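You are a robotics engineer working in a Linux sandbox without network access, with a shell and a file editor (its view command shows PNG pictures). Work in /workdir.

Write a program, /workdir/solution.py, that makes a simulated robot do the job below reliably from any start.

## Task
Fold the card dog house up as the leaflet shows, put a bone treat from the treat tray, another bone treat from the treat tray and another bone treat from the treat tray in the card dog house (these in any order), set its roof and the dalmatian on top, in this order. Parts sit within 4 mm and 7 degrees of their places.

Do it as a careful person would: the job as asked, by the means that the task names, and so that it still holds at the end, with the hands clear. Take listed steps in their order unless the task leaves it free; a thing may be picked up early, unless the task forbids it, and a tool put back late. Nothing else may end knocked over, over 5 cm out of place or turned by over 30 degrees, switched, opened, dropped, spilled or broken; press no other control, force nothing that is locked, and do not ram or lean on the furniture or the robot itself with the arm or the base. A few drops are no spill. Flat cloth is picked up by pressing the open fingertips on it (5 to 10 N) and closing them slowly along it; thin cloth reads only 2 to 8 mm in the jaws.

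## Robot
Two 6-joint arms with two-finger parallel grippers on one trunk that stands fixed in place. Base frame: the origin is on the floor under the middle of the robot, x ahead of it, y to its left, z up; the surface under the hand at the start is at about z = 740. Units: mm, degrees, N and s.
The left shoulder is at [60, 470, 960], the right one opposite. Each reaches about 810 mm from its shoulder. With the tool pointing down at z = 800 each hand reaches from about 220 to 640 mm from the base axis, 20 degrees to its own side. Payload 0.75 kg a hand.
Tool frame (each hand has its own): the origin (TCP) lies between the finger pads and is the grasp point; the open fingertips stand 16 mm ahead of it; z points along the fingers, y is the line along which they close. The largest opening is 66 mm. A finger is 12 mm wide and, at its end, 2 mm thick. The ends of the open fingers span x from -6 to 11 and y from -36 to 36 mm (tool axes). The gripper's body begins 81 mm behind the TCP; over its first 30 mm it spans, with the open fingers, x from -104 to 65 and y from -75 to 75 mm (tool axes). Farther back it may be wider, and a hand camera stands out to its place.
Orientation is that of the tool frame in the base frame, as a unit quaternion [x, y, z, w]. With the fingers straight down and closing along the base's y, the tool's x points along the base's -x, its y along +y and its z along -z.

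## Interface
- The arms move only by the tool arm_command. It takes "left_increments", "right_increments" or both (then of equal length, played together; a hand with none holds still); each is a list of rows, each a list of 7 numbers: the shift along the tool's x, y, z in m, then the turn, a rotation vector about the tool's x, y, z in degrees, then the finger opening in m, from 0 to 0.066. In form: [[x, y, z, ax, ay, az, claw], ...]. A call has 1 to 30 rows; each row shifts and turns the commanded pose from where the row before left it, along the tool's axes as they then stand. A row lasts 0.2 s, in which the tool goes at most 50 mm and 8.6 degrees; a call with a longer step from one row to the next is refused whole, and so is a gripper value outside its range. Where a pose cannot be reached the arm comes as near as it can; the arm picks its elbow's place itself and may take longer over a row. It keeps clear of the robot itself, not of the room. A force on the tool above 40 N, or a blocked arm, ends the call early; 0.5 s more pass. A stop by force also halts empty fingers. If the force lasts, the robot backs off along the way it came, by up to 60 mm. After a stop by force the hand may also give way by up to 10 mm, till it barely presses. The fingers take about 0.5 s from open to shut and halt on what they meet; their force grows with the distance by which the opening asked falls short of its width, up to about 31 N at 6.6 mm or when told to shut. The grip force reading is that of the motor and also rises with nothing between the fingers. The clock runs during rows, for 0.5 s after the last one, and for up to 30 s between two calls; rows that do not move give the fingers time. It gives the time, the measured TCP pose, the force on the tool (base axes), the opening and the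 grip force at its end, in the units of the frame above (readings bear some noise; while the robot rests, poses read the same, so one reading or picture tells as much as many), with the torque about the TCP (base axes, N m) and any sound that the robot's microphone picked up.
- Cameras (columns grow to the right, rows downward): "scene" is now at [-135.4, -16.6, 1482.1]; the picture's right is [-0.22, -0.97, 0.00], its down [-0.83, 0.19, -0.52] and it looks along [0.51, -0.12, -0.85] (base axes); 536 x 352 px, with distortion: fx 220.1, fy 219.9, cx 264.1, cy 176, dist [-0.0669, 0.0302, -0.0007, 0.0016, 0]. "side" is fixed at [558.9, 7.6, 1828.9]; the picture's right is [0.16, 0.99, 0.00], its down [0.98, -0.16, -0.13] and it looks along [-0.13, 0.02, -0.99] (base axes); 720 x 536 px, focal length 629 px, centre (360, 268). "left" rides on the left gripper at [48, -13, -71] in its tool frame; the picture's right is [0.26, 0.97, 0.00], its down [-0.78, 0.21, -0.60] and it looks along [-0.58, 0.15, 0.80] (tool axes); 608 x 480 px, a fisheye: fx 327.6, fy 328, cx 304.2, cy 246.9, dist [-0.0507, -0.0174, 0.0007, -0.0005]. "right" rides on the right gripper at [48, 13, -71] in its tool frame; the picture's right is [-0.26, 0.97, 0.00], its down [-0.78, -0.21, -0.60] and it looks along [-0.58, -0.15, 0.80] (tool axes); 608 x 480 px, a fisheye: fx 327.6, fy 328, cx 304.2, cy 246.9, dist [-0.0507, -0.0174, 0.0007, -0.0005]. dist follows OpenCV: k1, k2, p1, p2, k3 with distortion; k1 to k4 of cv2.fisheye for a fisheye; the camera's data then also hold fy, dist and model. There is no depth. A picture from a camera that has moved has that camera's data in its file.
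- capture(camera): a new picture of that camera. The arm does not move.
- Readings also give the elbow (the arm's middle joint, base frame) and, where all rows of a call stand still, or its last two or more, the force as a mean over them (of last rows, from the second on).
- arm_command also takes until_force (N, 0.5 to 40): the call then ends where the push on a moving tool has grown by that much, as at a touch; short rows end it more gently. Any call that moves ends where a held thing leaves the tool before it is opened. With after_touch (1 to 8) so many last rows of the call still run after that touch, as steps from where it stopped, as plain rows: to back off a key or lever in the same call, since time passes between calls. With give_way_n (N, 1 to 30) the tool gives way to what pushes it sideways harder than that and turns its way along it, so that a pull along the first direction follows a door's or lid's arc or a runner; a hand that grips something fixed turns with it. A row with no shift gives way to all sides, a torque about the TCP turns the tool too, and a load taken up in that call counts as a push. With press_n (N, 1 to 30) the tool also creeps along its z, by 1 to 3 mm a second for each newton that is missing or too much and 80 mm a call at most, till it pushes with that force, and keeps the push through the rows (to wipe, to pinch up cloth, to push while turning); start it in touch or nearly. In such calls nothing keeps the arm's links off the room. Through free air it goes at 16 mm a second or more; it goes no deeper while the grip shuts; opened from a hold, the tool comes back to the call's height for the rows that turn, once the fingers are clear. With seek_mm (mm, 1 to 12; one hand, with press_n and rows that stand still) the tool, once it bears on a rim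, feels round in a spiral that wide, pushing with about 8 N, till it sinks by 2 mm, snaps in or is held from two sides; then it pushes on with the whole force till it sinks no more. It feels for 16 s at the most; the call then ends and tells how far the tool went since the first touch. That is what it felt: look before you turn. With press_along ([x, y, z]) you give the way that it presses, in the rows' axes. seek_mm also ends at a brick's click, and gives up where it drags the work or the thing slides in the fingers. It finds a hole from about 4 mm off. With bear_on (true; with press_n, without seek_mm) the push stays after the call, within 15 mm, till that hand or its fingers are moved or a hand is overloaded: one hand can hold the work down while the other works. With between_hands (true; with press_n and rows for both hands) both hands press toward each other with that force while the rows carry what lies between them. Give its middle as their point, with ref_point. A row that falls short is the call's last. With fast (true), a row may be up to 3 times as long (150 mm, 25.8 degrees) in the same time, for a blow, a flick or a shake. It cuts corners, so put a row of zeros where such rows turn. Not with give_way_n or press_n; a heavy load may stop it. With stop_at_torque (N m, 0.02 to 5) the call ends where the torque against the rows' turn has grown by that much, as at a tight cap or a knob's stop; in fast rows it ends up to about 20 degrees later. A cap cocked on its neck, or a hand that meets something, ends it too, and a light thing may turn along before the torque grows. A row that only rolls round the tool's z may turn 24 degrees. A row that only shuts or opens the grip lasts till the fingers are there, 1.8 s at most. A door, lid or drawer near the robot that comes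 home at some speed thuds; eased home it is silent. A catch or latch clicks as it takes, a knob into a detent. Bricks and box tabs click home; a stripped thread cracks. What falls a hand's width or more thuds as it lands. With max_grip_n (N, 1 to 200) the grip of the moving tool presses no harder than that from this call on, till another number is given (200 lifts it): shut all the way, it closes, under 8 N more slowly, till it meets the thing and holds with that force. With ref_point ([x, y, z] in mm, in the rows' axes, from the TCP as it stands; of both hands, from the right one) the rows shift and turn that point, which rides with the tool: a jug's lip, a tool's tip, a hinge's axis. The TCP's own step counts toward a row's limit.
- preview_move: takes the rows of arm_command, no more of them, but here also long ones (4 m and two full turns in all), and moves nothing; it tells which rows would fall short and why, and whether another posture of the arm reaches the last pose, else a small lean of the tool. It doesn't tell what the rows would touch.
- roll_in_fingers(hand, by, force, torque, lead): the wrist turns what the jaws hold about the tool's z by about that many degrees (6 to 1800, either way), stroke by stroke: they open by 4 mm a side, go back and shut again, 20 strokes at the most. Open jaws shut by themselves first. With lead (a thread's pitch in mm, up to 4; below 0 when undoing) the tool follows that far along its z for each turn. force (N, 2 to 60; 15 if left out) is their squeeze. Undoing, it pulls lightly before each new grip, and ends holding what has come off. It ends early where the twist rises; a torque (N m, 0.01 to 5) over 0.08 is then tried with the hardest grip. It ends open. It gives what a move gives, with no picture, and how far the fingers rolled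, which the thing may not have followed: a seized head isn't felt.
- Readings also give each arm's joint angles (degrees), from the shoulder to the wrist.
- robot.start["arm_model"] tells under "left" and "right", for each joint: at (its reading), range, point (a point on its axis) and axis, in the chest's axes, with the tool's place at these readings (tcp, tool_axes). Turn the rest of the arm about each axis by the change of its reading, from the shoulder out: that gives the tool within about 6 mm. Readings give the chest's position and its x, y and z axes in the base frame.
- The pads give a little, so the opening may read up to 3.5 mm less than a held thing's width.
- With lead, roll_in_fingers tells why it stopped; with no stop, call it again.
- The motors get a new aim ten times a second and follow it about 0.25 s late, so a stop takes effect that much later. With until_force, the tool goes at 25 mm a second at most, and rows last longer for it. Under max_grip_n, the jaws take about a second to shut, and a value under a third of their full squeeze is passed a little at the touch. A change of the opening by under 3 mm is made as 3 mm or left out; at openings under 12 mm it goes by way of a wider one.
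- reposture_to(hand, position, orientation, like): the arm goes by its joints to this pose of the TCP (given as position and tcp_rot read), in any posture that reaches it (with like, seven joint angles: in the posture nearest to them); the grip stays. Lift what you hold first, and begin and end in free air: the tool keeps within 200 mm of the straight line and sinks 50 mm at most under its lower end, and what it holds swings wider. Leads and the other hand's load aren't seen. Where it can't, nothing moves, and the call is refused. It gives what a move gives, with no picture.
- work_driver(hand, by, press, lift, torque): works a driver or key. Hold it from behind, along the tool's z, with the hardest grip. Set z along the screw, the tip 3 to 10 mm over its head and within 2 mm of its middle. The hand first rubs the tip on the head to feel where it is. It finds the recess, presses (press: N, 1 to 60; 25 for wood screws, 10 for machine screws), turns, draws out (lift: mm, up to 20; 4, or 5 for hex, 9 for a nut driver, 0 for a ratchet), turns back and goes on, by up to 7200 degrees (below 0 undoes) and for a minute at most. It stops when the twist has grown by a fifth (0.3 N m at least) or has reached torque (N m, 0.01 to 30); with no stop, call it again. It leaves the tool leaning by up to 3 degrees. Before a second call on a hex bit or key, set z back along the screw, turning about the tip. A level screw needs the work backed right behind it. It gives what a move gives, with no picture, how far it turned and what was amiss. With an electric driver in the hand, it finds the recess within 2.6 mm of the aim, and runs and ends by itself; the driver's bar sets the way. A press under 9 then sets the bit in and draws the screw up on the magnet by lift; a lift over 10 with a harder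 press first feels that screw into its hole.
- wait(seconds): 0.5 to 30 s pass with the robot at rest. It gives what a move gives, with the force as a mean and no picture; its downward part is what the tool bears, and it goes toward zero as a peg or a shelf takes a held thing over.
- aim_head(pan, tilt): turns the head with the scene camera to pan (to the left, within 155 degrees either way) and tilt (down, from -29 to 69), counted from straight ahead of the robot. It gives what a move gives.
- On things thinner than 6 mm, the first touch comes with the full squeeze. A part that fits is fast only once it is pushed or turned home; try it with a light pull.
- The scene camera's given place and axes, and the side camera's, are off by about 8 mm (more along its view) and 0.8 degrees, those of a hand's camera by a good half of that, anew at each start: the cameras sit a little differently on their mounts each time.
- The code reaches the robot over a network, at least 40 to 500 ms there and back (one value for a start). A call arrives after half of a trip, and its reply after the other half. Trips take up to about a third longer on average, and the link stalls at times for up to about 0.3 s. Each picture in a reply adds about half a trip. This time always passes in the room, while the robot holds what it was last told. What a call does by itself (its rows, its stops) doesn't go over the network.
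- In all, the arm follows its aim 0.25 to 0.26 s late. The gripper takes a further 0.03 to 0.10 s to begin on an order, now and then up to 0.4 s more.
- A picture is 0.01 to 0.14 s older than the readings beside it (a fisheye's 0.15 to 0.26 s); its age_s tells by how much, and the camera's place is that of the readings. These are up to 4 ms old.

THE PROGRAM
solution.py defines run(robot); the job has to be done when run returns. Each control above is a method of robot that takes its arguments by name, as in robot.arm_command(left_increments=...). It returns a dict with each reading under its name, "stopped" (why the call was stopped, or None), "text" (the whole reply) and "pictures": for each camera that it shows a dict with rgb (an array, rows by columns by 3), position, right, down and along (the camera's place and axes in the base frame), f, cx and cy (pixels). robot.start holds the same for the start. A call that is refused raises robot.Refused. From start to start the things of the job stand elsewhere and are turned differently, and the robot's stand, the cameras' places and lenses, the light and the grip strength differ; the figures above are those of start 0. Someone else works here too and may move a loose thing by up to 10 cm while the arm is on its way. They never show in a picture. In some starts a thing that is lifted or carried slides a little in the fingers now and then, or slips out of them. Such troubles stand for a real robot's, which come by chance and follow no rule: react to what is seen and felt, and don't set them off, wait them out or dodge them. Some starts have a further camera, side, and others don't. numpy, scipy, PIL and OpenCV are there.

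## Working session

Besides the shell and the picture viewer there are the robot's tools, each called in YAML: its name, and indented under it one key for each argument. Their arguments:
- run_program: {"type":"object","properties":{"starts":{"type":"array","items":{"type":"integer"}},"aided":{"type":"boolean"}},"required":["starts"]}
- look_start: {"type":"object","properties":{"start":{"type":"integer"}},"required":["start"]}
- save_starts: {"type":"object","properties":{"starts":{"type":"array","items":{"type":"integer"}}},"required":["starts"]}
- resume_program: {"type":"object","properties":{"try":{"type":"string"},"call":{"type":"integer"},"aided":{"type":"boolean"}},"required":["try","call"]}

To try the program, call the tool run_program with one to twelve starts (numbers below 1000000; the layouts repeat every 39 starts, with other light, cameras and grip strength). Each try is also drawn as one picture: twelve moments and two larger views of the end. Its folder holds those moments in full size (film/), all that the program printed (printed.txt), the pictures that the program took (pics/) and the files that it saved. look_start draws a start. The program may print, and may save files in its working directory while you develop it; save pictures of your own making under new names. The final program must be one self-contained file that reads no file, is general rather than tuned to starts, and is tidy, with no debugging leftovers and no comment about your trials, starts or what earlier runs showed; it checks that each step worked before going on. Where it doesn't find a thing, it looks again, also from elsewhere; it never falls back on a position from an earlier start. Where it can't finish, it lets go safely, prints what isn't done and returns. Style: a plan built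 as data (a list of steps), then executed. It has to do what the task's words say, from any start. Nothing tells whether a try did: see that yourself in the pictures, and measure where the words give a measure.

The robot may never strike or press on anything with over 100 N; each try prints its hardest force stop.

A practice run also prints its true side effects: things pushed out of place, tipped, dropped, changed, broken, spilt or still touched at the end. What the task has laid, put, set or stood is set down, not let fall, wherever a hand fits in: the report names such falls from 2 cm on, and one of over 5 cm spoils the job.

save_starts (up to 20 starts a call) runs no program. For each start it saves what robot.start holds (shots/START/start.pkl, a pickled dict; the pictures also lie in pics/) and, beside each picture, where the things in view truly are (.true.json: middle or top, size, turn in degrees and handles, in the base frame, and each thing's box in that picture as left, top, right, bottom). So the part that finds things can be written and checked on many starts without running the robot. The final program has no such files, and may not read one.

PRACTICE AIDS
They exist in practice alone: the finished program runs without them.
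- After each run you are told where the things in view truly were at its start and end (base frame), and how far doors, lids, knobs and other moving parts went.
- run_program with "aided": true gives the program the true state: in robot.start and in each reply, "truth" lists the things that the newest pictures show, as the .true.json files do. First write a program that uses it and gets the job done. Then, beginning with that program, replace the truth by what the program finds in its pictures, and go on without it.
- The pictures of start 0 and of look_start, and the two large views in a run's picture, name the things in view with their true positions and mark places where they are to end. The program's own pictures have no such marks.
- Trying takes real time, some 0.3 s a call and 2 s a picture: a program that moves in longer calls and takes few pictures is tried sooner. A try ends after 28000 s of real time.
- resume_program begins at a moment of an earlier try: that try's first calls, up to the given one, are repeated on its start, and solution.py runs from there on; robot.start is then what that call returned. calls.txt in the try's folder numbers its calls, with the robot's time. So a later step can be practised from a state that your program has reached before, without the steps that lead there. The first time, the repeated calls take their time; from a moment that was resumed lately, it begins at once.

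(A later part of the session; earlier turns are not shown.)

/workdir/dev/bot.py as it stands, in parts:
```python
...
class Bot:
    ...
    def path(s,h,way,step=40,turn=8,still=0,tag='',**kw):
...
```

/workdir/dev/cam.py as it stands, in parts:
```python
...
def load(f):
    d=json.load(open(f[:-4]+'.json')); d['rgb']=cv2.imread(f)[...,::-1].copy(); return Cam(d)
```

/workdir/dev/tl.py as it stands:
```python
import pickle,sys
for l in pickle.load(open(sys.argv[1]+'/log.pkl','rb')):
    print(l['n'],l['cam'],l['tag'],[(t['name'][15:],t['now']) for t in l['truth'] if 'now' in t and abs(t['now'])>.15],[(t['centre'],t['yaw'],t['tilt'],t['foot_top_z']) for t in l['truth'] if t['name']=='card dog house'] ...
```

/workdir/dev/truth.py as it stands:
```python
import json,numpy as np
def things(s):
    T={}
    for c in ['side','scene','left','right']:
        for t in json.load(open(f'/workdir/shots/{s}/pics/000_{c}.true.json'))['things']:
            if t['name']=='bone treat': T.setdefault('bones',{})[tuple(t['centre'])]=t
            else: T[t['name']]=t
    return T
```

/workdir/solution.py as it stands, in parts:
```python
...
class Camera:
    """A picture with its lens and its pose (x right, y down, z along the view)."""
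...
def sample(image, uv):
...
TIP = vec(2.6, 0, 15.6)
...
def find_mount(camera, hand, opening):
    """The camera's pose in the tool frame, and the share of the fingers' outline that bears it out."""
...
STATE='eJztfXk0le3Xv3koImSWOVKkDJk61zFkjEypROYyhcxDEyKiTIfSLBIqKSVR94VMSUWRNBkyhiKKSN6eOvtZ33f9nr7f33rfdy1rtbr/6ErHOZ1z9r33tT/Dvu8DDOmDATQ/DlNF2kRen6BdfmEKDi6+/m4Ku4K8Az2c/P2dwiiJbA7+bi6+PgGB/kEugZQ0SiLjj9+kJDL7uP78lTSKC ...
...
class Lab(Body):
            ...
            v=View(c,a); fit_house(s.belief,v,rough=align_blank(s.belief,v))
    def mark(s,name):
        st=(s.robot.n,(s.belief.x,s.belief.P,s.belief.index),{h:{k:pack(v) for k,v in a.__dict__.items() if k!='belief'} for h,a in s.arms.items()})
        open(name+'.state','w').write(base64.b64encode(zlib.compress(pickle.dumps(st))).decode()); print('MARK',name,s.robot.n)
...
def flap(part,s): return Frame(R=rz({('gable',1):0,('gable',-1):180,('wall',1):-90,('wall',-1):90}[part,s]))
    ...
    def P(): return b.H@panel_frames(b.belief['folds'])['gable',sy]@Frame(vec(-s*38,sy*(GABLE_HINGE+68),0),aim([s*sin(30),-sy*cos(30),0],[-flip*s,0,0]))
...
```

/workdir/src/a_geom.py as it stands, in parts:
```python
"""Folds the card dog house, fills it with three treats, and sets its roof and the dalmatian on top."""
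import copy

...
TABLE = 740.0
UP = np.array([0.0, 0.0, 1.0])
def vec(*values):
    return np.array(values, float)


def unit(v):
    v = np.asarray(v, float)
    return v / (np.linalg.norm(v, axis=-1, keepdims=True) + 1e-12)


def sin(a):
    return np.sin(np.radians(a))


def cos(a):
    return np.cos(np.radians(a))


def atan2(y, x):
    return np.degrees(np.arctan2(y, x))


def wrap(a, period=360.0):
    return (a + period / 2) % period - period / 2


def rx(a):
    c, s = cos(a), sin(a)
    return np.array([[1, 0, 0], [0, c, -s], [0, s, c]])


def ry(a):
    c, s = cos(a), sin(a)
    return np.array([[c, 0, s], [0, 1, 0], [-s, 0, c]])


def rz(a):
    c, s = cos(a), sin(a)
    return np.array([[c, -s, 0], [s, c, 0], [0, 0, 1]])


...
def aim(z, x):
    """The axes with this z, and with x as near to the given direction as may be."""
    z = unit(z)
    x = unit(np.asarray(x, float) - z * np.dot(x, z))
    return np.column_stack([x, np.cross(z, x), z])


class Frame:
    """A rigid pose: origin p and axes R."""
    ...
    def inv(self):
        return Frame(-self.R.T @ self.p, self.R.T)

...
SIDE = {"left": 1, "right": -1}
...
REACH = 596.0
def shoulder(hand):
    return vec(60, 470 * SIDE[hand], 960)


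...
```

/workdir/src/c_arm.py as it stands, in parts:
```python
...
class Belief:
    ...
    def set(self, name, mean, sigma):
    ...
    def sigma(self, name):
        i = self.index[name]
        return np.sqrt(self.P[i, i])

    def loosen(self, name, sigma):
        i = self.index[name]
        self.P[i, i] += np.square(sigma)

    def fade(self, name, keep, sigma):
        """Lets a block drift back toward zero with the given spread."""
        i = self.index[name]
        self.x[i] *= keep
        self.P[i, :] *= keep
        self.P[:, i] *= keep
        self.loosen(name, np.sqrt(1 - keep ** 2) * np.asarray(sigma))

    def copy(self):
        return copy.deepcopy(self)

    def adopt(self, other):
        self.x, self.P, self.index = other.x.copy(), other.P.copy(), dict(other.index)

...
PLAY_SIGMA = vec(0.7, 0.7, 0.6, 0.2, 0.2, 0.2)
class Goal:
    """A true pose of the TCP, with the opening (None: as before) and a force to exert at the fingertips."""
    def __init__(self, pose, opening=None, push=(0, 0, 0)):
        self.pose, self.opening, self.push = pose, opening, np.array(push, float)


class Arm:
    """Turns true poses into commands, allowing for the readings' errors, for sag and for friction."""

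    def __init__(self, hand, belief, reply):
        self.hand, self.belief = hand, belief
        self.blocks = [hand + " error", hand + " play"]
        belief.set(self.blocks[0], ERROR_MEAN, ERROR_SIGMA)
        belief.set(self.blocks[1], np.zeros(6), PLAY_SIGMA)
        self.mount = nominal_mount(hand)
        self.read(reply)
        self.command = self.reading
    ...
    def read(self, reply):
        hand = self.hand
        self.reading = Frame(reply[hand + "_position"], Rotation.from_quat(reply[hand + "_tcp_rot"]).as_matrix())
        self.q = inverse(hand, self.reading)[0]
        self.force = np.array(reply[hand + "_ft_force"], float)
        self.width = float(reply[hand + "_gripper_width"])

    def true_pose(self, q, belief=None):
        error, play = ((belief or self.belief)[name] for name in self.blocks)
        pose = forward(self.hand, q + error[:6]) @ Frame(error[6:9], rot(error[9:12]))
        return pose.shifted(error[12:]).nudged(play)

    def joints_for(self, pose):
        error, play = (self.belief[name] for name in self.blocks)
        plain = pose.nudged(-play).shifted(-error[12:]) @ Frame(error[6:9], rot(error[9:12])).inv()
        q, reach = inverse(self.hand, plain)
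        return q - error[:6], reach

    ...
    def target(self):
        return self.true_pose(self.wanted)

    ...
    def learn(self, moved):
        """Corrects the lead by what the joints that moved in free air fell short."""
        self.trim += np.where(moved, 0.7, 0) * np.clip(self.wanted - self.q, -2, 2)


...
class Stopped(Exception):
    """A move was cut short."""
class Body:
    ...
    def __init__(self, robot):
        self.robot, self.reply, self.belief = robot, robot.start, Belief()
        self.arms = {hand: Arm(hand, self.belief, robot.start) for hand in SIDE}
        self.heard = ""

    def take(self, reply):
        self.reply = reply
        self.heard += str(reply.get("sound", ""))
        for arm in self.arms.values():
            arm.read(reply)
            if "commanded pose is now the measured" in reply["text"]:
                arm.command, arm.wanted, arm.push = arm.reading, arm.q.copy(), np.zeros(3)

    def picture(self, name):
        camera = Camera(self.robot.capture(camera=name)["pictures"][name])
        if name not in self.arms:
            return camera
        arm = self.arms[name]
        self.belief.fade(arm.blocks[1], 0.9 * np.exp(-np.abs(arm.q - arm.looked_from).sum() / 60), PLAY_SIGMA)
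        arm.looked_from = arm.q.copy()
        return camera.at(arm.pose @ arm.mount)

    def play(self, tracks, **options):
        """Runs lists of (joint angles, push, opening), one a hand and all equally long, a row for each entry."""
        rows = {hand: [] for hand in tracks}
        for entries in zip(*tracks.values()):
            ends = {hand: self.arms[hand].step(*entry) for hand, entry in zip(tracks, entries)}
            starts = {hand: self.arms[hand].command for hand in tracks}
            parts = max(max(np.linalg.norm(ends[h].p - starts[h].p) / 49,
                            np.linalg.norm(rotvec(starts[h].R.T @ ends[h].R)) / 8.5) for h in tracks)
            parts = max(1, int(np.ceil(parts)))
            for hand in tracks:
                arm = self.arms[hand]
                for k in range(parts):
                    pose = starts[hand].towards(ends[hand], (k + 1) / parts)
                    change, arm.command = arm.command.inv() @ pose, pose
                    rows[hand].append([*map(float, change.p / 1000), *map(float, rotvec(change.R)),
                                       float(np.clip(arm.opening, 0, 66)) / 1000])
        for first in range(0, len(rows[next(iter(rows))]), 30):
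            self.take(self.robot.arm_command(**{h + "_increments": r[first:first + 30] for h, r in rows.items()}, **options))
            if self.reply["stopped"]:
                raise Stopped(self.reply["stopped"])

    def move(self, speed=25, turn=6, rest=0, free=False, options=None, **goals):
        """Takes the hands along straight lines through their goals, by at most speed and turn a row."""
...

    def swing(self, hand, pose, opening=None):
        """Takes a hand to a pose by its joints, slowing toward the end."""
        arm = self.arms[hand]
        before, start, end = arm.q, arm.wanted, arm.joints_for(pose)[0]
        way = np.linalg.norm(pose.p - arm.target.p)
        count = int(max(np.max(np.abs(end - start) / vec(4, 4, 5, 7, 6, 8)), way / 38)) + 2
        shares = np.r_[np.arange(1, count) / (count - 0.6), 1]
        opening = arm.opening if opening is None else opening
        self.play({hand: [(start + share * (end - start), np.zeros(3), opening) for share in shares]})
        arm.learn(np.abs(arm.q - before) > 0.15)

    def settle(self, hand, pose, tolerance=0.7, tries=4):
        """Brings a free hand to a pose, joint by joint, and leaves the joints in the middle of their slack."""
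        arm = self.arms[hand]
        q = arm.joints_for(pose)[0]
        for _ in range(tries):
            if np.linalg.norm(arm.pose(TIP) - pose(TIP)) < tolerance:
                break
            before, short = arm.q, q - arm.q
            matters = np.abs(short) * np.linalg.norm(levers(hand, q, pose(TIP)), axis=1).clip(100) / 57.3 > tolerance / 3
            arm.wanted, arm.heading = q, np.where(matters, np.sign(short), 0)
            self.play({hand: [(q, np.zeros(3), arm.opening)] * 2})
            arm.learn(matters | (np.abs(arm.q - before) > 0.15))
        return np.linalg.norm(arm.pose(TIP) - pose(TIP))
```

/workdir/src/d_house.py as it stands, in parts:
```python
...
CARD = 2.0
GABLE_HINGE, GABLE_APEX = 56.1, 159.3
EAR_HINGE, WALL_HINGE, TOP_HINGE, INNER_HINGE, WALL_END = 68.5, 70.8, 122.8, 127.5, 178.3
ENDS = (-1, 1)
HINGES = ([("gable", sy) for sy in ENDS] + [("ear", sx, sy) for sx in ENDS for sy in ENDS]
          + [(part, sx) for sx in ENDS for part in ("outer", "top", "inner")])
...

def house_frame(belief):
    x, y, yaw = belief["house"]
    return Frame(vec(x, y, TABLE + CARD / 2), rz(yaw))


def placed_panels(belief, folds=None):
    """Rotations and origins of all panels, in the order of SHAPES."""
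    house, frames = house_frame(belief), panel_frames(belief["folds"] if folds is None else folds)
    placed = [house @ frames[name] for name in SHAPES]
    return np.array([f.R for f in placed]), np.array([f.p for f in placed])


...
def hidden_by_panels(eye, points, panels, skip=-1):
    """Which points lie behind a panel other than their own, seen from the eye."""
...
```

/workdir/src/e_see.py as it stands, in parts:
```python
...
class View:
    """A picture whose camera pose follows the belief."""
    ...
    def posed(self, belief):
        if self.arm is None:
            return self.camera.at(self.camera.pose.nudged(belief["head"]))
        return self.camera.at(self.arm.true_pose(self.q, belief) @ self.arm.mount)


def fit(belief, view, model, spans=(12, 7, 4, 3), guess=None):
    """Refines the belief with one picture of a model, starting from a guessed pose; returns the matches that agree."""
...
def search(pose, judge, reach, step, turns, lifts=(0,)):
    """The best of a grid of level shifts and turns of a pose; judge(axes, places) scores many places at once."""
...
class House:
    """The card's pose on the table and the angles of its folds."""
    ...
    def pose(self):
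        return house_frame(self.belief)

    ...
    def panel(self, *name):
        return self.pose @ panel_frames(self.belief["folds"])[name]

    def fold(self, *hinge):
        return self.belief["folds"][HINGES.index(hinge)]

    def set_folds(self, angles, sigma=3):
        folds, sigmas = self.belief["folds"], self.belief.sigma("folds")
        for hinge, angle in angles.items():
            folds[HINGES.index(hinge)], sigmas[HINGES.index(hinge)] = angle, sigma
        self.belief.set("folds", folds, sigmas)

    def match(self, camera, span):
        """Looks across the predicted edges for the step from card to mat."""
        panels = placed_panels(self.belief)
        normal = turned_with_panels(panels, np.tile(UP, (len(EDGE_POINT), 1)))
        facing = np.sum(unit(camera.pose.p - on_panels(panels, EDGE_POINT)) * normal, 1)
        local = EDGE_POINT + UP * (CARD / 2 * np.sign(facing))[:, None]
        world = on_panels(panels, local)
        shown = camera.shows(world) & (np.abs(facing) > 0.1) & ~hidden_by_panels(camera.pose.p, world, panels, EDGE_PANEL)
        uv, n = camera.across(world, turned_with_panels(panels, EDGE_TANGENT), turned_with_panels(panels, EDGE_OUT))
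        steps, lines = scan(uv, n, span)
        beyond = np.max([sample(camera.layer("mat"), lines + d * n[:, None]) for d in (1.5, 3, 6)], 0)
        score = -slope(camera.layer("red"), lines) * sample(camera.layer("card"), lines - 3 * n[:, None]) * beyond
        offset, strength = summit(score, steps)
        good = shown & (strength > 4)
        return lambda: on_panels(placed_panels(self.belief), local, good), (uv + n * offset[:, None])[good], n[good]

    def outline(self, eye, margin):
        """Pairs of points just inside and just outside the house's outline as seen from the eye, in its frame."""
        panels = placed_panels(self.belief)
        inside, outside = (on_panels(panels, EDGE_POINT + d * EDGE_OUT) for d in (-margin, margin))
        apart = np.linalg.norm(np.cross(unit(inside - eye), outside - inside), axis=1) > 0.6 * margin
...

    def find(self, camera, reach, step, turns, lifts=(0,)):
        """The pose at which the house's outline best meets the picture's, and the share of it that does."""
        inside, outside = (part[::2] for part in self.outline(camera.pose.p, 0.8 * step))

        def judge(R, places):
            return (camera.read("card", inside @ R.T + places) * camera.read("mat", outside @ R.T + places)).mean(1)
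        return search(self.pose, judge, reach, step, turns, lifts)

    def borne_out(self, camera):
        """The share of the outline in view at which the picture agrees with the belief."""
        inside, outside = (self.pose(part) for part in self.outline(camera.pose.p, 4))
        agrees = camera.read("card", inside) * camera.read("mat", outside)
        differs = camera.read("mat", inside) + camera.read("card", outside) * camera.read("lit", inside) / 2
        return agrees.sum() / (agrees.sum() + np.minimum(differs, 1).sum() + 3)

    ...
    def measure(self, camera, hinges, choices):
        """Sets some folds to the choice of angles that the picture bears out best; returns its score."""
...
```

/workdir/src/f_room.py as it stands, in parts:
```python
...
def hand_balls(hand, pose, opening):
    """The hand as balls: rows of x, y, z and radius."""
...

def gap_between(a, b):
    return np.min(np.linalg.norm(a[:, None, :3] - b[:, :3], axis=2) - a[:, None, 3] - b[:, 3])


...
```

```bash
cd /workdir; python3 - <<'E'
p='src/e_see.py'; s=open(p).read()
a=s.index('    def find(self, camera'); b=s.index('    def borne_out')
s=s[:a]+'''    def find(self, camera, reach, step, turns, lifts=(0,)):
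        """The pose at which the house's outline best meets the picture's, and the share of it that does."""
        pose = self.pose

        def judge(R, places):
            eye = pose(Frame(pose.p, R).inv()(camera.pose.p))
            inside, outside = (part[::2] @ R.T + places for part in self.outline(eye, 0.8 * step))
            return (camera.read("card", inside) * camera.read("mat", outside)).sum(1) / (inside.shape[1] + 10)
        return search(pose, judge, reach, step, turns, lifts)

'''+s[b:]
s=s.replace('''    def match(self, camera, span):
        """Looks across the predicted edges for the step from card''','''    def put(self, pose, sigma):
        self.belief.set("house", [*pose.p[:2], atan2(pose.R[1, 0], pose.R[0, 0])], sigma)

    def match(self, camera, span):
        """Looks across the predicted edges for the step from card''')
open(p,'w').write(s)

p='src/d_house.py'; s=open(p).read()
s=s.replace('''def house_frame(belief):
    x, y, yaw = belief["house"]
    return Frame(vec(x, y, TABLE + CARD / 2), rz(yaw))
''','''def on_table(x, y, yaw):
    return Frame(vec(x, y, TABLE + CARD / 2), rz(yaw))
''').replace('house_frame(belief), panel','on_table(*belief["house"]), panel')
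open(p,'w').write(s)
p='src/e_see.py'; s=open(p).read()
s=s.replace('return house_frame(self.belief)','return on_table(*self.place)')
open(p,'w').write(s)

p='src/c_arm.py'; s=open(p).read()
s=s.replace('''        self.pose, self.opening, self.push = pose, opening, np.array(push, float)
''','''        self.pose, self.opening, self.push = pose, opening, np.array(push, float)

    def within(self, frame):
        return Goal(frame @ self.pose, self.opening, frame.R @ self.push)

    def shifted(self, d):
        return Goal(self.pose.shifted(d), self.opening, self.push)


def touch(point, R, opening, finger=0, push=(0, 0, 0)):
    """The goal that puts a fingertip (1 or -1 along the tool's y; 0: midway between them) at a point."""
    return Goal(Frame(np.asarray(point, float) - R @ (TIP + vec(0, finger * opening / 2, 0)), R), opening, push)
''')
s=s.replace('''        self.heard = ""

    def take(self, reply):
        self.reply = reply
        self.heard += str(reply.get("sound", ""))
        for arm in self.arms.values():
            arm.read(reply)
            if "commanded pose is now the measured" in reply["text"]:
''','''        self.clicks = 0

    def take(self, reply):
        self.reply = reply
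        self.clicks += str(reply.get("heard", "")).count("click")
        for arm in self.arms.values():
            arm.read(reply)
            if "commanded pose is now the measured" in reply["text"]:
''')
a=s.index('    def picture(self'); b=s.index('    def play(self')
s=s[:a]+'''    def picture(self, name):
        for arm in self.arms.values():
            way = np.abs(arm.q - arm.looked_from).sum()
            if way > 0.5:
                self.belief.fade(arm.blocks[1], 0.9 * np.exp(-way / 60), PLAY_SIGMA)
                arm.looked_from = arm.q.copy()
        return Camera(self.robot.capture(camera=name)["pictures"][name])

    def wait(self, seconds):
        self.take(self.robot.wait(seconds=seconds))

'''+s[b:]
a=s.index('    def swing(self'); b=s.index('    def settle(self')
s=s[:a]+'''    def swing(self, **goals):
        """Takes the hands to their goals by their joints, slowing toward the end and never sagging on the way."""
        arms = [self.arms[hand] for hand in goals]
        before, ends = [arm.q for arm in arms], [arm.joints_for(goals[arm.hand].pose)[0] for arm in arms]
        count = int(max(max(np.max(np.abs(end - arm.wanted) / vec(4, 4, 5, 7, 6, 8)),
                            np.linalg.norm(goals[arm.hand].pose.p - arm.target.p) / 38) for arm, end in zip(arms, ends))) + 2
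        tracks = {}
        for arm, end in zip(arms, ends):
            opening = arm.opening if goals[arm.hand].opening is None else goals[arm.hand].opening
            floor = min(lowest(arm.hand, arm.true_pose(q)) for q in (arm.wanted, end))
            tracks[arm.hand] = []
            for share in np.r_[np.arange(1, count) / (count - 0.6), 1]:
                q = arm.wanted + share * (end - arm.wanted)
                sag = floor - lowest(arm.hand, arm.true_pose(q))
                if sag > 1:
                    q = np.clip(arm.joints_for(arm.true_pose(q).shifted(sag * UP))[0], q - 25, q + 25)
                tracks[arm.hand].append((q, np.zeros(3), opening))
        self.play(tracks)
        for arm, q in zip(arms, before):
            arm.learn(np.abs(arm.q - q) > 0.15)

'''+s[b:]
room=open('src/f_room.py').read()
room=room[:room.index('def gap_between')]+'''def lowest(hand, pose):
    balls = hand_balls(hand, pose, 66)
    return np.min(balls[:, 2] - balls[:, 3])


'''+room[room.index('def gap_between'):]
open('src/f_room.py','w').write(room)
open(p,'w').write(s)
E
cat >> src/f_room.py <<'E'


class Plan:
    """A map of the table seen from above, with the distance from each cell to the nearest other thing."""

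    CELL = 4.0
    X, Y = np.arange(150, 800, CELL), np.arange(-700, 701, CELL)

    def __init__(self, camera, house):
        self.points = np.stack([*np.meshgrid(self.X, self.Y, indexing="ij"), np.full((len(self.X), len(self.Y)), TABLE)], -1)
        mat = camera.read("mat", self.points) > 0.5
        self.edge = np.percentile(self.X[mat[:, np.abs(self.Y) < 450].argmax(0)], 30)
        cells = self.points.reshape(-1, 3)
        own = hidden_by_panels(camera.pose.p, cells - 2 * UP, placed_panels(house.belief)).reshape(mat.shape)
        self.own = cv2.dilate(own.astype(np.uint8), np.ones((7, 7), np.uint8)) > 0
        brightest = np.maximum(camera.read("red", self.points), camera.read("green", self.points))
        things = ~mat & ~self.own & (brightest > 70) & (self.points[..., 0] > self.edge + 16)
        self.things = cv2.morphologyEx(things.astype(np.uint8), cv2.MORPH_OPEN, np.ones((4, 4), np.uint8)) > 0
        self.distance = self.CELL * cv2.distanceTransform((~self.things).astype(np.uint8), cv2.DIST_L2, 5)

    def room(self, points):
        cells = (np.asarray(points, float)[..., :2] - (self.X[0], self.Y[0])) / self.CELL
        return sample(self.distance, np.clip(cells, 0, np.array(self.distance.shape) - 1)[..., ::-1])

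    def gap(self, balls, height=115):
        """How far a hand keeps from the things on the table, taking all of them to be that high."""
        beside = self.room(balls[:, :3])
        return np.min(np.hypot(beside, np.maximum(balls[:, 2] - TABLE - height, 0)) - balls[:, 3])
E
cat > src/h_bench.py <<'E'


# ---------------------------------------------------------------- the workbench

TRAVEL = TABLE + 145
DOWN = aim(-UP, [-1, 0, 0])
OTHER = {"left": "right", "right": "left"}


class Bench(Body):
    """The robot with what it knows of the things on the table."""

    def __init__(self, robot):
        super().__init__(robot)
        self.belief.set("head", np.zeros(6), [7, 7, 10, 0.7, 0.7, 0.7])
        self.house, self.plan = House(self.belief), None

    def view(self, name):
        return View(self.picture(name), self.arms.get(name))

    def over(self, hand, pose, height=TRAVEL):
        """The pose above a given one at which the hand travels, drawn in if that is out of reach."""
        pose = pose.shifted(max(height - lowest(hand, pose), 0) * UP)
        inward = unit((shoulder(hand) - pose.p) * (1, 1, 0))
        return pose.shifted(1.1 * np.clip(self.arms[hand].joints_for(pose)[1] - REACH, 0, 60) * inward)

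    def rise(self, *hands, height=TRAVEL):
        arms = [self.arms[hand] for hand in hands if lowest(hand, self.arms[hand].target) < height - 5]
        if any(arm.push.any() for arm in arms):
            self.move(speed=5, **{arm.hand: Goal(arm.target.shifted(6 * UP)) for arm in arms})
        if arms:
            self.move(**{arm.hand: self.over(arm.hand, arm.target, height) for arm in arms})

    def travel(self, **goals):
        self.rise(*goals)
        self.swing(**{hand: Goal(self.over(hand, goal.pose), goal.opening) for hand, goal in goals.items()})

    def park(self, *hands):
        goals = {hand: Goal(Frame([250, 400 * SIDE[hand], 1010], DOWN)) for hand in hands}
        goals = {hand: goal for hand, goal in goals.items() if np.linalg.norm(goal.pose.p - self.arms[hand].target.p) > 25}
        if goals:
            self.travel(**goals)

    def let_go(self, hand, opening=36):
        arm = self.arms[hand]
        if arm.push.any():
            self.move(rest=1, **{hand: Goal(arm.target)})
        self.move(rest=2, **{hand: Goal(arm.target, opening)})
        self.rise(hand)

    def relocate(self, view, reach, step, turns, lifts=(0,)):
        """Looks for the house around its last place; returns how well the picture bears out what was found."""
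        _, guess = self.house.find(view.posed(self.belief), reach, step, turns, lifts)
        self.belief.loosen("house", [reach / 2, reach / 2, np.ptp(turns) / 4])
        fit(self.belief, view, self.house, (10, 6, 4, 3) if view.arm else (4, 3), guess)
        return self.house.borne_out(view.posed(self.belief))

    def survey(self):
        """Finds the house and maps the table with the head's camera."""
        self.park(*SIDE)
        for _ in range(2):
            view, before = self.view("scene"), self.belief.copy()
            for reach, turn in ((40, 18), (130, 48), (300, 90)):
                self.belief.adopt(before)
                if self.belief.sigma("house")[0] < 2 * reach and self.relocate(view, reach, 10, np.arange(-turn, turn + 1, 6)) > 0.6:
                    self.plan = Plan(view.posed(self.belief), self.house)
                    return view.posed(self.belief)
            self.belief.adopt(before)
            self.take(self.robot.aim_head(pan=np.clip(self.house.place[1] / 12, -20, 20), tilt=58))
            self.belief.set("head", np.zeros(6), [7, 7, 10, 0.7, 0.7, 0.7])
        raise Stopped("the card house is not to be seen")

    def look(self, hand):
        """Refines the house's pose and the arm's error with a picture from the hand; returns the view."""
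        view, place = self.view(hand), self.house.place
        self.belief.loosen("house", [2, 2, 1.2])
        self.belief.loosen("folds", 0.7 * (np.abs(self.belief["folds"]) > 5))
        before, doubt = self.belief.copy(), self.belief.sigma("house")[0] + self.belief.sigma(view.blocks[0])[0] * 10
        fit(self.belief, view, self.house)
        quality, direct = self.house.borne_out(view.posed(self.belief)), self.belief.copy()
        if quality < 0.75:
            self.belief.adopt(before)
            other = self.relocate(view, 42, 6, np.arange(-12, 13, 4), (-12, 0, 12))
            if other < quality + 0.1:
                self.belief.adopt(direct)
            quality = max(quality, other)
        if quality < 0.45 or np.linalg.norm((self.house.place - place)[:2]) > 20 + 2 * doubt:
            self.belief.adopt(before)
            raise Stopped("the house is not where it was")
        return view

    def approach(self, hand, frame, hover, near=None, tolerance=0.8):
        """Takes a hand down to goals in a frame that follows the house, looking on the way."""
        self.travel(**{hand: hover.within(frame())})
        self.look(hand)
        self.move(free=True, **{hand: hover.within(frame())})
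        if near:
            self.look(hand)
            if np.linalg.norm(near.pose.p - hover.pose.p) > 15:
                self.move(free=True, **{hand: near.within(frame())})
            self.settle(hand, near.within(frame()).pose, tolerance)
E
cat > src/i_shift.py <<'E'


# ---------------------------------------------------------------- moving the house about

MAT_FRICTION = 0.3
STAND_EDGE = 205.0


def ways_to(start, goal):
    """The ways from one place (x, y, yaw) to another: straight over, then round either way."""
    turn = wrap(goal[2] - start[2])
    for turn in [turn] if abs(turn) < 150 else [turn, turn - 360 * np.sign(turn)]:
        over = np.linspace(start, [*goal[:2], start[2]], int(np.linalg.norm(goal[:2] - start[:2]) / 15) + 2)
        yield np.vstack([over, np.linspace(over[-1], over[-1] + [0, 0, turn], int(abs(turn) / 9) + 2)[1:]])


def best_way(ways, holds, merit):
    """The hold that gets farthest along one of the ways; merit(hold, place) is below zero where it can't be kept."""
    best = (0, None, None)
    for way in ways:
        for hold in holds:
            merits = list(itertools.takewhile(lambda m: m >= 0, (merit(hold, place) for place in way)))
            score = len(merits) / len(way) + 0.1 * min(merits) if len(merits) > 1 else 0
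            if score > best[0]:
                best = (score, hold, way[:len(merits)])
    if best[1] is None:
        raise Stopped("the house is out of reach")
    return best[1:]


def steer(bench, goal, press=6):
    """Slides and turns the flat blank with the shut fingers of both hands pressed on it."""
    house = bench.house

    def fingertips(hold, place):
        azimuth, radius, leans = hold
        spoke = rz(azimuth + place[2] - house.place[2]) @ vec(radius, 0, 0)
        return {hand: touch(on_table(*place).p + SIDE[hand] * spoke + UP, rx(-SIDE[hand] * lean) @ DOWN, 0)
                for hand, lean in zip(SIDE, leans)}

    def merit(hold, place):
        poses = {hand: g.pose for hand, g in fingertips(hold, place).items()}
        margin = min(bench.arms[hand].margin(pose) for hand, pose in poses.items())
        if margin < 3 or min(pose.p[0] for pose in poses.values()) < max(STAND_EDGE + 30, bench.plan.edge + 5):
            return -1
        balls = [hand_balls(hand, pose, 0) for hand, pose in poses.items()]
        apart = gap_between(*balls)
        clear = min(map(bench.plan.gap, balls))
        return -1 if apart < 22 else min(margin / 20, 1) / 4 + np.clip(clear / 50 + 0.5, 0, 1) - sum(hold[2]) / 1000 + 0.1

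    holds = itertools.product(range(30, 151, 10), (98, 84), ((6, 4), (6, 20), (20, 4), (20, 20), (6, 32)))
    hold, way = best_way(ways_to(house.place, goal), list(holds), merit)
    bench.travel(**fingertips(hold, house.place))
    for hand in SIDE:
        bench.look(hand)
    way += np.linspace(house.place - way[0], np.zeros(3), len(way))
    stages = [fingertips(hold, place) for place in way]
    bench.move(free=True, **{hand: g.shifted(8 * UP) for hand, g in stages[0].items()})
    bench.move(speed=4, rest=1, **{hand: Goal(g.pose, 0, -press * UP) for hand, g in stages[0].items()})
    track = {hand: [Goal(b[hand].pose, 0, press * (MAT_FRICTION * unit(b[hand].pose.p - a[hand].pose.p) - UP))
                    for a, b in zip(stages, stages[1:])] for hand in SIDE}
    try:
        bench.move(speed=8, rest=2, **track)
        short = {hand: (goals[-1].pose(TIP) - bench.arms[hand].pose(TIP)) * (1, 1, 0) for hand, goals in track.items()}
        if 5 < max(map(np.linalg.norm, short.values())) < 30:
            bench.move(speed=4, rest=2, **{hand: track[hand][-1].shifted(short[hand]) for hand in SIDE})
    finally:
        left, right = (arm.pose(TIP) for arm in bench.arms.values())
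        yaw = way[0][2] + atan2(*(left - right)[1::-1]) - hold[0]
        house.put(on_table(*(left + right)[:2] / 2, yaw), [10, 10, 8])
    bench.move(rest=1, **{hand: Goal(Frame(arm.pose.p, arm.target.R).shifted(4 * UP)) for hand, arm in bench.arms.items()})


def carry(bench, goal):
    """Slides and turns the house, holding it by the peak of a standing gable."""
    house = bench.house

    def grip(hold):
        _, end, flip, lean = hold
        axes = aim([sin(lean), -end * cos(lean), 0], [flip, 0, 0])
        return house.pose.inv() @ house.panel("gable", end) @ Frame(vec(0, end * (GABLE_APEX - 14), 0), axes)

    def merit(hold, place):
        margin = bench.arms[hold[0]].margin(on_table(*place) @ grips[hold])
        return -1 if margin < 4 else min(margin / 20, 1) / 2 + 0.5 - abs(hold[3]) / 50

    standing = [end for end in ENDS if house.fold("gable", end) > 60]
    grips = {hold: grip(hold) for hold in itertools.product(SIDE, standing, ENDS, (0, -20, 20))}
    hold, way = best_way(ways_to(house.place, goal), list(grips), merit)
    hand, arm = hold[0], bench.arms[hold[0]]
    bench.park(OTHER[hand])
    bench.travel(**{hand: Goal(house.pose @ grips[hold], 40)})
    bench.look(hand)
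    way += np.linspace(house.place - way[0], np.zeros(3), len(way))
    held = grip(hold)
    bench.move(free=True, **{hand: house.pose @ held})
    bench.move(rest=2, **{hand: Goal(arm.target, 0)})
    poses = [(on_table(*place) @ held).shifted(3 * UP) for place in way]
    try:
        bench.move(speed=15, rest=1, **{hand: poses + [poses[-1].shifted(-3 * UP)]})
    finally:
        house.put(arm.pose @ held.inv(), [6, 6, 4])
    bench.let_go(hand, 40)


def bring(bench, choose, tolerance=(14, 14, 5)):
    """Takes the house to the place (x, y, yaw) that choose() names after each survey."""
    for _ in range(7):
        bench.survey()
        goal = choose()
        miss = goal - bench.house.place
        if np.all(np.abs([*miss[:2], wrap(miss[2])]) < tolerance):
            return
        (carry if max(bench.house.fold("gable", end) for end in ENDS) > 60 else steer)(bench, goal)
    raise Stopped("the house can't be brought into place")
E
cat > src/j_fold.py <<'E'


# ---------------------------------------------------------------- folding
# The left hand folds while the right one holds the card. Goals are given in a flap's frame:
# the house's frame turned so that its y points out along that flap, toward the left hand.

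FLAP_TURN = {("gable", 1): 0, ("gable", -1): 180, ("outer", 1): -90, ("outer", -1): 90}
FLAP_YAW = {"gable": 10, "outer": 0}
SWEEP = 186.0
NIP = 3.0
WALL_CHAIN = ("outer", "top", "inner")


def leaning(lean, yaw=0):
    return rz(yaw) @ rx(-lean) @ DOWN


FLAT_HOLD = touch([-100, -22, 1], ry(-20) @ DOWN, 10)


def gable_hold(x):
    return Goal(Frame([x, -38, 68], aim([0, sin(30), -cos(30)], [0, 1, 0])), 36)


def gable_stroke(angle, radius=None, out=0, up=0, nip=0, down=0):
    """The outer fingertip on the gable's sloping edge, and later behind its face, with the gable at this angle."""
    def at(angles, values):
        return np.interp(angle, angles, values)
    radius, yaw = radius or at([40, 75], [96.4, 84]), at([0, 40, 90], [-34, -28, 0])
    point = vec(at([60, 100], [10, 0]), GABLE_HINGE + radius * cos(angle) + at([40, 90], [0, 1]) * sin(angle),
                radius * sin(angle) + at([30, 90], [-1, 1]) * abs(cos(angle)))
    push = nip * unit(FLAT_HOLD.pose(TIP) - point) - down * UP
    return touch(point + out * rz(yaw)[:, 1] + up * UP, leaning(at([0, 30, 70], [5, 18, 36]), yaw), at([100, 135], [50, 24]), 1, push)


def ear_stroke(end, angle):
    """The shut fingers behind the ear of the gable at this end of the flap's x, with the ear at this angle."""
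    point = vec(end * GABLE_HINGE, EAR_HINGE - 7, 22) + rz(end * angle) @ vec(12 * end, 36, 0)
    return touch(point, aim([0, -sin(25), -cos(25)], [0, -1, 0]), 0)


def wall_stroke(y, z, lean, opening=60, finger=1, nip=0, down=0):
    return touch([0, y, z], leaning(lean), opening, finger, [0, -nip, -down])


def inner_face(outer, bend, depth):
    """A point (y, z) just off the inner wall's back, this far from its hinge."""
    def along(angle):
        return vec(cos(angle), sin(angle))
    return (vec(WALL_HINGE, 0) + (TOP_HINGE - WALL_HINGE) * along(outer) + (INNER_HINGE - TOP_HINGE) * along(outer + bend / 2)
            + depth * along(outer + bend) + 2 * along(outer + bend - 90))


def wall_pinch(z, opening):
    return wall_stroke(WALL_HINGE + 1.5, z, 0, opening)


FOLDING_POSES = ([("gable", "right", FLAT_HOLD)] + [("gable", "left", gable_stroke(a)) for a in (0, 90, 158)]
                 + [("outer", "right", gable_hold(GABLE_HINGE)), ("outer", "left", wall_pinch(5, 36))]
                 + [("outer", "left", wall_stroke(y, z, lean)) for y, z, lean in ((WALL_END, 0, 5), (150, 45, 40))]
                 + [("outer", "left", ear_stroke(end, a)) for end in ENDS for a in (-30, 150)])


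def folding_spot(bench):
    """The place where the blank can be turned round freely and both hands reach their work."""
    spots = np.stack(np.meshgrid(np.arange(330, 481, 8.0), np.arange(-120, 201, 8.0)), -1).reshape(-1, 2)
    spots = np.vstack([bench.house.place[:2], spots])
    merits = (np.minimum(bench.plan.room(spots) - SWEEP, 14) + np.minimum(spots[:, 0] - bench.plan.edge - 115, 0) / 2
              - np.linalg.norm(spots - (390, 15), axis=1) / 25 - np.linalg.norm(spots - spots[0], axis=1) / 15)
    best = (-np.inf, None)
    for k in np.argsort(-merits):
        if merits[k] < best[0]:
            break
        margin = min(bench.arms[hand].margin(on_table(*spots[k], FLAP_YAW[kind]) @ goal.pose) for kind, hand, goal in FOLDING_POSES)
        best = max(best, (merits[k] + 6 * min(margin - 4, 0), k))
    return spots[best[1]]


def present(bench, flap):
    """Turns a flap toward the left hand; returns the function that gives the flap's frame."""
    bring(bench, lambda: np.r_[folding_spot(bench), FLAP_YAW[flap[0]] - FLAP_TURN[flap]])
    return lambda: bench.house.pose @ Frame(R=rz(FLAP_TURN[flap]))


def stroke(bench, frame, goals, **pace):
    """Moves the left hand while the right one leans against its push."""
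    holder, goals = bench.arms["right"], [goal.within(frame) for goal in goals]
    holding = [Goal(holder.target, None, holder.push[2] * UP - 0.5 * goal.push * (1, 1, 0)) for goal in goals]
    bench.move(left=goals, right=holding, **pace)


def inspect(bench, frame, goal, hinges, choices):
    """Measures some folds with a picture from the left hand."""
    house = bench.house
    bench.travel(left=goal.within(frame()))
    view = bench.view("left")
    house.measure(view.posed(bench.belief), hinges, choices)
    house.set_folds({hinge: house.fold(*hinge) for hinge in hinges}, 10)
    bench.belief.loosen("house", [5, 5, 3])
    fit(bench.belief, view, house)
    house.measure(view.posed(bench.belief), hinges, choices)
    if house.borne_out(view.posed(bench.belief)) < 0.6:
        bench.relocate(view, 42, 6, np.arange(-16, 17, 4))
        house.measure(view.posed(bench.belief), hinges, choices)
    return [house.fold(*hinge) for hinge in hinges]


def raise_gable(bench, end):
    """Lifts a gable by its edge and bends it over so far that it springs back to upright."""
    house, hinge, bend = bench.house, ("gable", end), 153
    frame = present(bench, hinge)
    bench.approach("right", frame, FLAT_HOLD.shifted(16 * UP), FLAT_HOLD.shifted(5 * UP), 1.5)
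    bench.move(rest=1, right=Goal(FLAT_HOLD.pose, None, -12 * UP).within(frame()))
    for _ in range(6):
        angle = house.fold(*hinge)
        if angle < 15:
            bench.approach("left", frame, gable_stroke(0, out=7, up=16), gable_stroke(0, out=4, up=6))
            bench.move(speed=2, rest=1, left=gable_stroke(0, out=3, up=-0.5, down=3).within(frame()))
            stroke(bench, frame(), [gable_stroke(0, nip=NIP, down=1)] * 2 + [gable_stroke(a, nip=NIP * np.interp(a, [25, 55], [1, 0]))
                                    for a in (0.6, 1.2, 1.8, 2.4, 3, *range(6, 61, 6))], speed=4)
            first = 60
        else:
            first = angle - 14
            bench.approach("left", frame, gable_stroke(first, 130))
            bench.move(speed=15, left=gable_stroke(first, 88).within(frame()))
        over = [gable_stroke(a, np.interp(a, [40, 75], [88, 84])).within(frame()) for a in np.linspace(first, bend, 14)]
        bench.move(speed=7, left=over[1:])
        bench.wait(14)
        back = [gable_stroke(a) for a in np.linspace(bend, 74, 8)] + [gable_stroke(74, 125)]
        bench.move(speed=9, left=[goal.within(frame()) for goal in back])
        angle, = inspect(bench, frame, touch([30, 85, 190], leaning(8), 66), [hinge], np.arange(0, 125, 1.5))
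        house.set_folds({("ear", sx, end): -13 * min(angle / 90, 1) ** 3 for sx in ENDS}, 6)
        if angle > 83:
            return bench.rise("right")
        if angle > 65:
            bend = min(bend + (90 - angle) * 1.3, 166)
    raise Stopped("the gable doesn't stay up")


def hold_gable(bench, frame, end):
    goal = gable_hold(end * GABLE_HINGE)
    bench.approach("right", frame, goal.shifted(35 * UP), goal, 1.2)
    pose = bench.arms["right"].target
    bench.move(rest=2, right=Goal(pose, 0))
    bench.move(rest=1, right=Goal(pose, 0, -10 * UP))


def fold_ear(bench, frame, side, end):
    """Bends one ear in so far that it springs back to square, while the right hand holds its gable."""
    hinge, bend = ("ear", side, -side * end), 145
    for _ in range(4):
        if bench.house.fold(*hinge) > 72:
            return
        hold_gable(bench, frame, end)
        first = bench.house.fold(*hinge) - 20
        bench.approach("left", frame, ear_stroke(end, first))
        bench.move(speed=5, left=[ear_stroke(end, a).within(frame()) for a in np.linspace(first, bend, 18)])
        bench.wait(10)
        bench.move(speed=7, left=[ear_stroke(end, a).within(frame()) for a in np.linspace(bend, 62, 9)])
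        bench.rise("left")
        bench.let_go("right")
        overview = touch([0, 95, 150], aim([0, -sin(10), -cos(10)], [0, -1, 0]), 66)
        angle, = inspect(bench, frame, overview, [hinge], np.arange(-20, 140, 2))
        if angle > 55:
            bend = min(bend + 85 - angle, 162)
    if bench.house.fold(*hinge) <= 72:
        raise Stopped("an ear doesn't stay in")


def fold_ears(bench, side):
    frame = present(bench, ("outer", side))
    for end in (1, -1):
        fold_ear(bench, frame, side, end)


def lift_wall(bench, frame, side):
    """Lifts a wall by the edge of its inner panel until the outer fingertip is under it."""
    house, hinges, length = bench.house, [(part, side) for part in WALL_CHAIN], WALL_END - INNER_HINGE
    states = [(outer, 0.6 * bend, 0.4 * bend) for outer in (0, 3, 6, *range(10, 91, 5)) for bend in (0, 12, 25, 45)]
    for _ in range(6):
        bench.approach("left", frame, wall_stroke(WALL_END + 7, 14, 5), wall_stroke(WALL_END + 3.5, 5, 5))
        bench.move(speed=2, rest=1, left=wall_stroke(WALL_END + 2.5, -1.5, 5, down=3).within(frame()))
        way = [wall_stroke(WALL_END, -1, 5, nip=NIP, down=1)] * 2 + [wall_stroke(WALL_END - 0.5, z, 5, nip=NIP) for z in (0, 1, 2)]
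        way += [wall_stroke(INNER_HINGE + (length - 0.8) * cos(a), length * sin(a), np.interp(a, [0, 40], [5, 25]),
                            nip=NIP * np.interp(a, [15, 40], [1, 0.2])) for a in np.linspace(4, 45, 9)]
        way += [wall_stroke(*inner_face(*state), lean) for *state, lean in ((8, 50, 45, 32), (20, 50, 38, 38), (32, 50, 33, 40), (44, 52, 31, 40))]
        stroke(bench, frame(), way, speed=5)
        house.measure(bench.view("left").posed(bench.belief), hinges, states)
        if house.fold("outer", side) > 30:
            return
        bench.rise("left")
    raise Stopped("the wall doesn't come up")


def squeeze(bench, goals, **pace):
    """Moves the left hand on through goals even where the card gives way between its fingers."""
    for goal in goals:
        try:
            bench.move(left=goal, **pace)
        except Stopped as stop:
            if "left the tool" not in str(stop):
                raise
            bench.move(left=goal[-1], **pace)


def roll_wall(bench, frame):
    """Stands the lifted wall up, rolls its inner panel over the ears and pinches it shut at the foot."""
    y, z = inner_face(90, 70, 18)
    way = [wall_stroke(*inner_face(*state), 40) for state in ((58, 45, 30), (72, 42, 29), (82, 44, 27), (88, 52, 24), (90, 62, 21))]
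    way += [wall_stroke(y, z, 40, opening) for opening in np.linspace(60, 14, 10)]
    way += [wall_stroke(y, z, lean, 14) for lean in np.linspace(36, 0, 10)]
    way += [wall_stroke(y - 14, z, 0, opening, -1) for opening in np.linspace(14, 54, 11)]
    way += [wall_stroke(y - 12, 39, 0, opening, -1) for opening in np.linspace(54, 37, 6)]
    way += [wall_pinch(20, 36), wall_pinch(4, 36)]
    bench.move(speed=4.5, rest=1, left=[goal.within(frame) for goal in way])
    closing = [[Goal(wall_pinch(4, max(opening, 7)).pose, opening).within(frame) for opening in part] for part in ((32, 28, 24, 20, 16, 12, 8), (0,))]
    squeeze(bench, closing, speed=3, rest=3)


def seat_wall(bench, frame):
    """Presses on the wall's top, over its two tabs."""
    press = touch([0, 66.5, 53], aim(-UP, [0, -1, 0]), 50)
    bench.approach("left", frame, press.shifted(19 * UP), press.shifted(6 * UP))
    bench.move(speed=2, rest=4, left=[Goal(press.pose, None, -force * UP).within(frame()) for force in (3, 9)])
    bench.rise("left")


def fold_wall(bench, side):
    """Raises a wall, rolls it over the ears and clicks its tabs into the base."""
    frame = present(bench, ("outer", side))
    hold_gable(bench, frame, -1)
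    lift_wall(bench, frame, side)
    clicks = bench.clicks
    roll_wall(bench, frame())
    bench.let_go("left", 24)
    bench.house.set_folds({(part, side): 90 for part in WALL_CHAIN}, 1.5)
    bench.house.set_folds({("ear", side, end): 90 for end in ENDS}, 0.5)
    seat_wall(bench, frame)
    bench.let_go("right")
    if bench.clicks - clicks < 2:
        raise Stopped("the wall's tabs didn't click")
E
sed -i 's/^import copy$/import copy\nimport itertools/' src/a_geom.py
cat > src/z_plan.py <<'E'


# ---------------------------------------------------------------- the plan

def get_ready(bench):
    """Finds where the hands' cameras sit, and the blank."""
    bench.swing(**{hand: Goal(arm.target, 66) for hand, arm in bench.arms.items()})
    for hand, arm in bench.arms.items():
        arm.mount, _ = find_mount(bench.picture(hand), hand, arm.width)
    bench.take(bench.robot.aim_head(pan=0, tilt=54))
    bench.survey()
    yaw = wrap(bench.house.place[2] - FLAP_YAW["gable"], 180) + FLAP_YAW["gable"]
    bench.house.put(on_table(*bench.house.place[:2], yaw), [12, 12, 2])


STEPS = [
    ("find the flat house", get_ready),
    ("raise the first gable", raise_gable, 1),
    ("raise the second gable", raise_gable, -1),
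    ("fold the ears of one side in", fold_ears, 1),
    ("fold the ears of the other side in", fold_ears, -1),
    ("raise one wall and lock it over its ears", fold_wall, -1),
    ("raise the other wall and lock it over its ears", fold_wall, 1),
]


def free_hands(bench):
    for hand in SIDE:
        try:
            bench.let_go(hand, max(bench.arms[hand].width, 24))
        except Stopped as stop:
            print(f"The {hand} hand was stopped while drawing back: {stop}")


def carry_out(bench, title, action, *details):
    for _ in range(3):
        try:
            action(bench, *details)
            return True
        except (Stopped, bench.robot.Refused) as stop:
            print(f"Trying to {title}: {stop}")
            free_hands(bench)
    return False


def run(robot):
    bench = Bench(robot)
    for number, step in enumerate(STEPS):
        if not carry_out(bench, *step):
            print("Not done: " + "; ".join(title for title, *_ in STEPS[number:]))
            return
    bench.park(*SIDE)
    print("All steps are done.")
E
cat > dev/harness.py <<'E'


# ================= development harness (not part of the final program)
import pickle,base64,zlib,time,traceback,io
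np.set_printoptions(precision=1, suppress=True, linewidth=220)
NAMES={('gable',-1):'front gable',('gable',1):'back gable',('ear',-1,-1):'left front ear',('ear',-1,1):'left back ear',('ear',1,-1):'right front ear',('ear',1,1):'right back ear',
 ('outer',-1):'left outer wall',('top',-1):'left wall top',('inner',-1):'left inner wall',('outer',1):'right outer wall',('top',1):'right wall top',('inner',1):'right inner wall'}
_out=open('trace.txt','w'); _print=print; _log=open('log.pkl','wb')
def trace(*a): _print(*a,file=_out); _out.flush()
def print(*a): _print(*a); trace('>>',*a)
class Spy:
    def __init__(s,r,n=0): s.r=r; s.start=r.start; s.n=n; s.truth={}; s.see(r.start); s.Refused=r.Refused
    def see(s,out):
        s.now=out.get('truth') or []
        for t in s.now: s.truth[t['name']]=t
    def __getattr__(s,k):
        f=getattr(s.r,k)
        def g(**kw):
            out=f(**kw); s.n+=1; s.clock=out.get('clock')
            if k=='capture': s.pic=out['pictures'][kw['camera']]; s.see(out)
            if out.get('heard'): trace('   #%d heard'%s.n,out['heard'])
            if out.get('stopped'): trace('   #%d stopped'%s.n,out['stopped'])
            return out
        return g
def plain(o):
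    if isinstance(o,np.ndarray) or o is None or isinstance(o,(int,float,str,np.generic)): return o
    if isinstance(o,(list,tuple)): return type(o)(plain(x) for x in o)
    if isinstance(o,dict): return {k:plain(v) for k,v in o.items()}
    if isinstance(o,Arm): return {'__arm':o.hand}
    if isinstance(o,Belief): return {'__belief':1}
    return {'__cls':type(o).__name__,'d':plain(o.__dict__)}
def unplain(o,b):
    if isinstance(o,(list,tuple)): return type(o)(unplain(x,b) for x in o)
    if not isinstance(o,dict): return o
    if '__arm' in o: return b.arms[o['__arm']]
    if '__belief' in o: return b.belief
    if '__cls' in o:
        c=globals()[o['__cls']]; x=c.__new__(c); x.__dict__.update(unplain(o['d'],b)); return x
    return {k:unplain(v,b) for k,v in o.items()}
def dump(b):
    return dict(n=b.robot.n,belief=(b.belief.x.copy(),b.belief.P.copy(),dict(b.belief.index)),arms={h:plain(a.__dict__) for h,a in b.arms.items()},
      rest=plain({k:v for k,v in b.__dict__.items() if k not in('robot','reply','belief','arms','plan')}))
def restore(b,st):
    b.belief.x,b.belief.P,index=st['belief']; extra={k:v for k,v in b.belief.index.items() if k not in index}; b.belief.index=index
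    for k,v in extra.items(): b.belief.set(k,np.zeros(len(v)),np.ones(len(v)))
    for h,d in st['arms'].items(): b.arms[h].__dict__.update(unplain(d,b))
    b.__dict__.update(unplain(st['rest'],b))
def mark(b,name):
    open('%s.state'%name,'w').write(base64.b64encode(zlib.compress(pickle.dumps(dump(b)))).decode()); trace('MARK',name,b.robot.n)
def true_house(b):
    T={t['name']:t for t in b.robot.now}; t=T.get('card dog house') or b.robot.truth.get('card dog house')
    if not t: return ''
    f=-1 if abs(wrap(t['yaw']-b.house.place[2]))>90 else 1
    e=b.house.place-[*t['centre'][:2],t['yaw']]; e[2]=wrap(e[2],180); out=[]
    for hn in HINGES:
        u=T.get('card dog house '+NAMES[(hn[0],*[f*x for x in hn[1:]])])
        if u and max(abs(u['now']),abs(b.house.fold(*hn)))>1.5 and not(abs(u['now']-90)<2.5 and abs(b.house.fold(*hn)-90)<2.5) and not (u['now']<-8 and abs(u['now']-b.house.fold(*hn))<6):
            out.append(hn[0][0]+''.join('+' if x>0 else '-' for x in hn[1:])+' %.0f/%.0f'%(b.house.fold(*hn),u['now']))
    return 'err %s %s'%(e,' '.join(out))+(' TILT %d'%t['tilt'] if t['tilt']>1 else '')
def tell(b,h,tag='',F=None):
    F=F or b.house.pose; a=b.arms[h]
    trace('   #%d'%b.robot.n,tag,h[0],'tip',F.inv()(a.pose(TIP)),'err',(a.pose(TIP)-a.target(TIP))@F.R,'F',(a.force@F.R).round(),'w',a.width)
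BENCH=[None]
def after(owner,name,report):
    f=getattr(owner,name) if isinstance(owner,type) else owner[name]
    def g(*a,**k):
        r=f(*a,**k); report(BENCH[0],r,*a,**k); return r
    setattr(owner,name,g) if isinstance(owner,type) else owner.__setitem__(name,g)
def _pic(b,r,s,name):
    pic=dict(b.robot.pic); pic['rgb']=cv2.imencode('.png',np.asarray(pic['rgb']))[1]
    st=dump(b); st.update(cam=name,pic=pic,truth=b.robot.now,tag=[f.name for f in traceback.extract_stack() if f.name not in('g','_pic','view','picture')][-3:])
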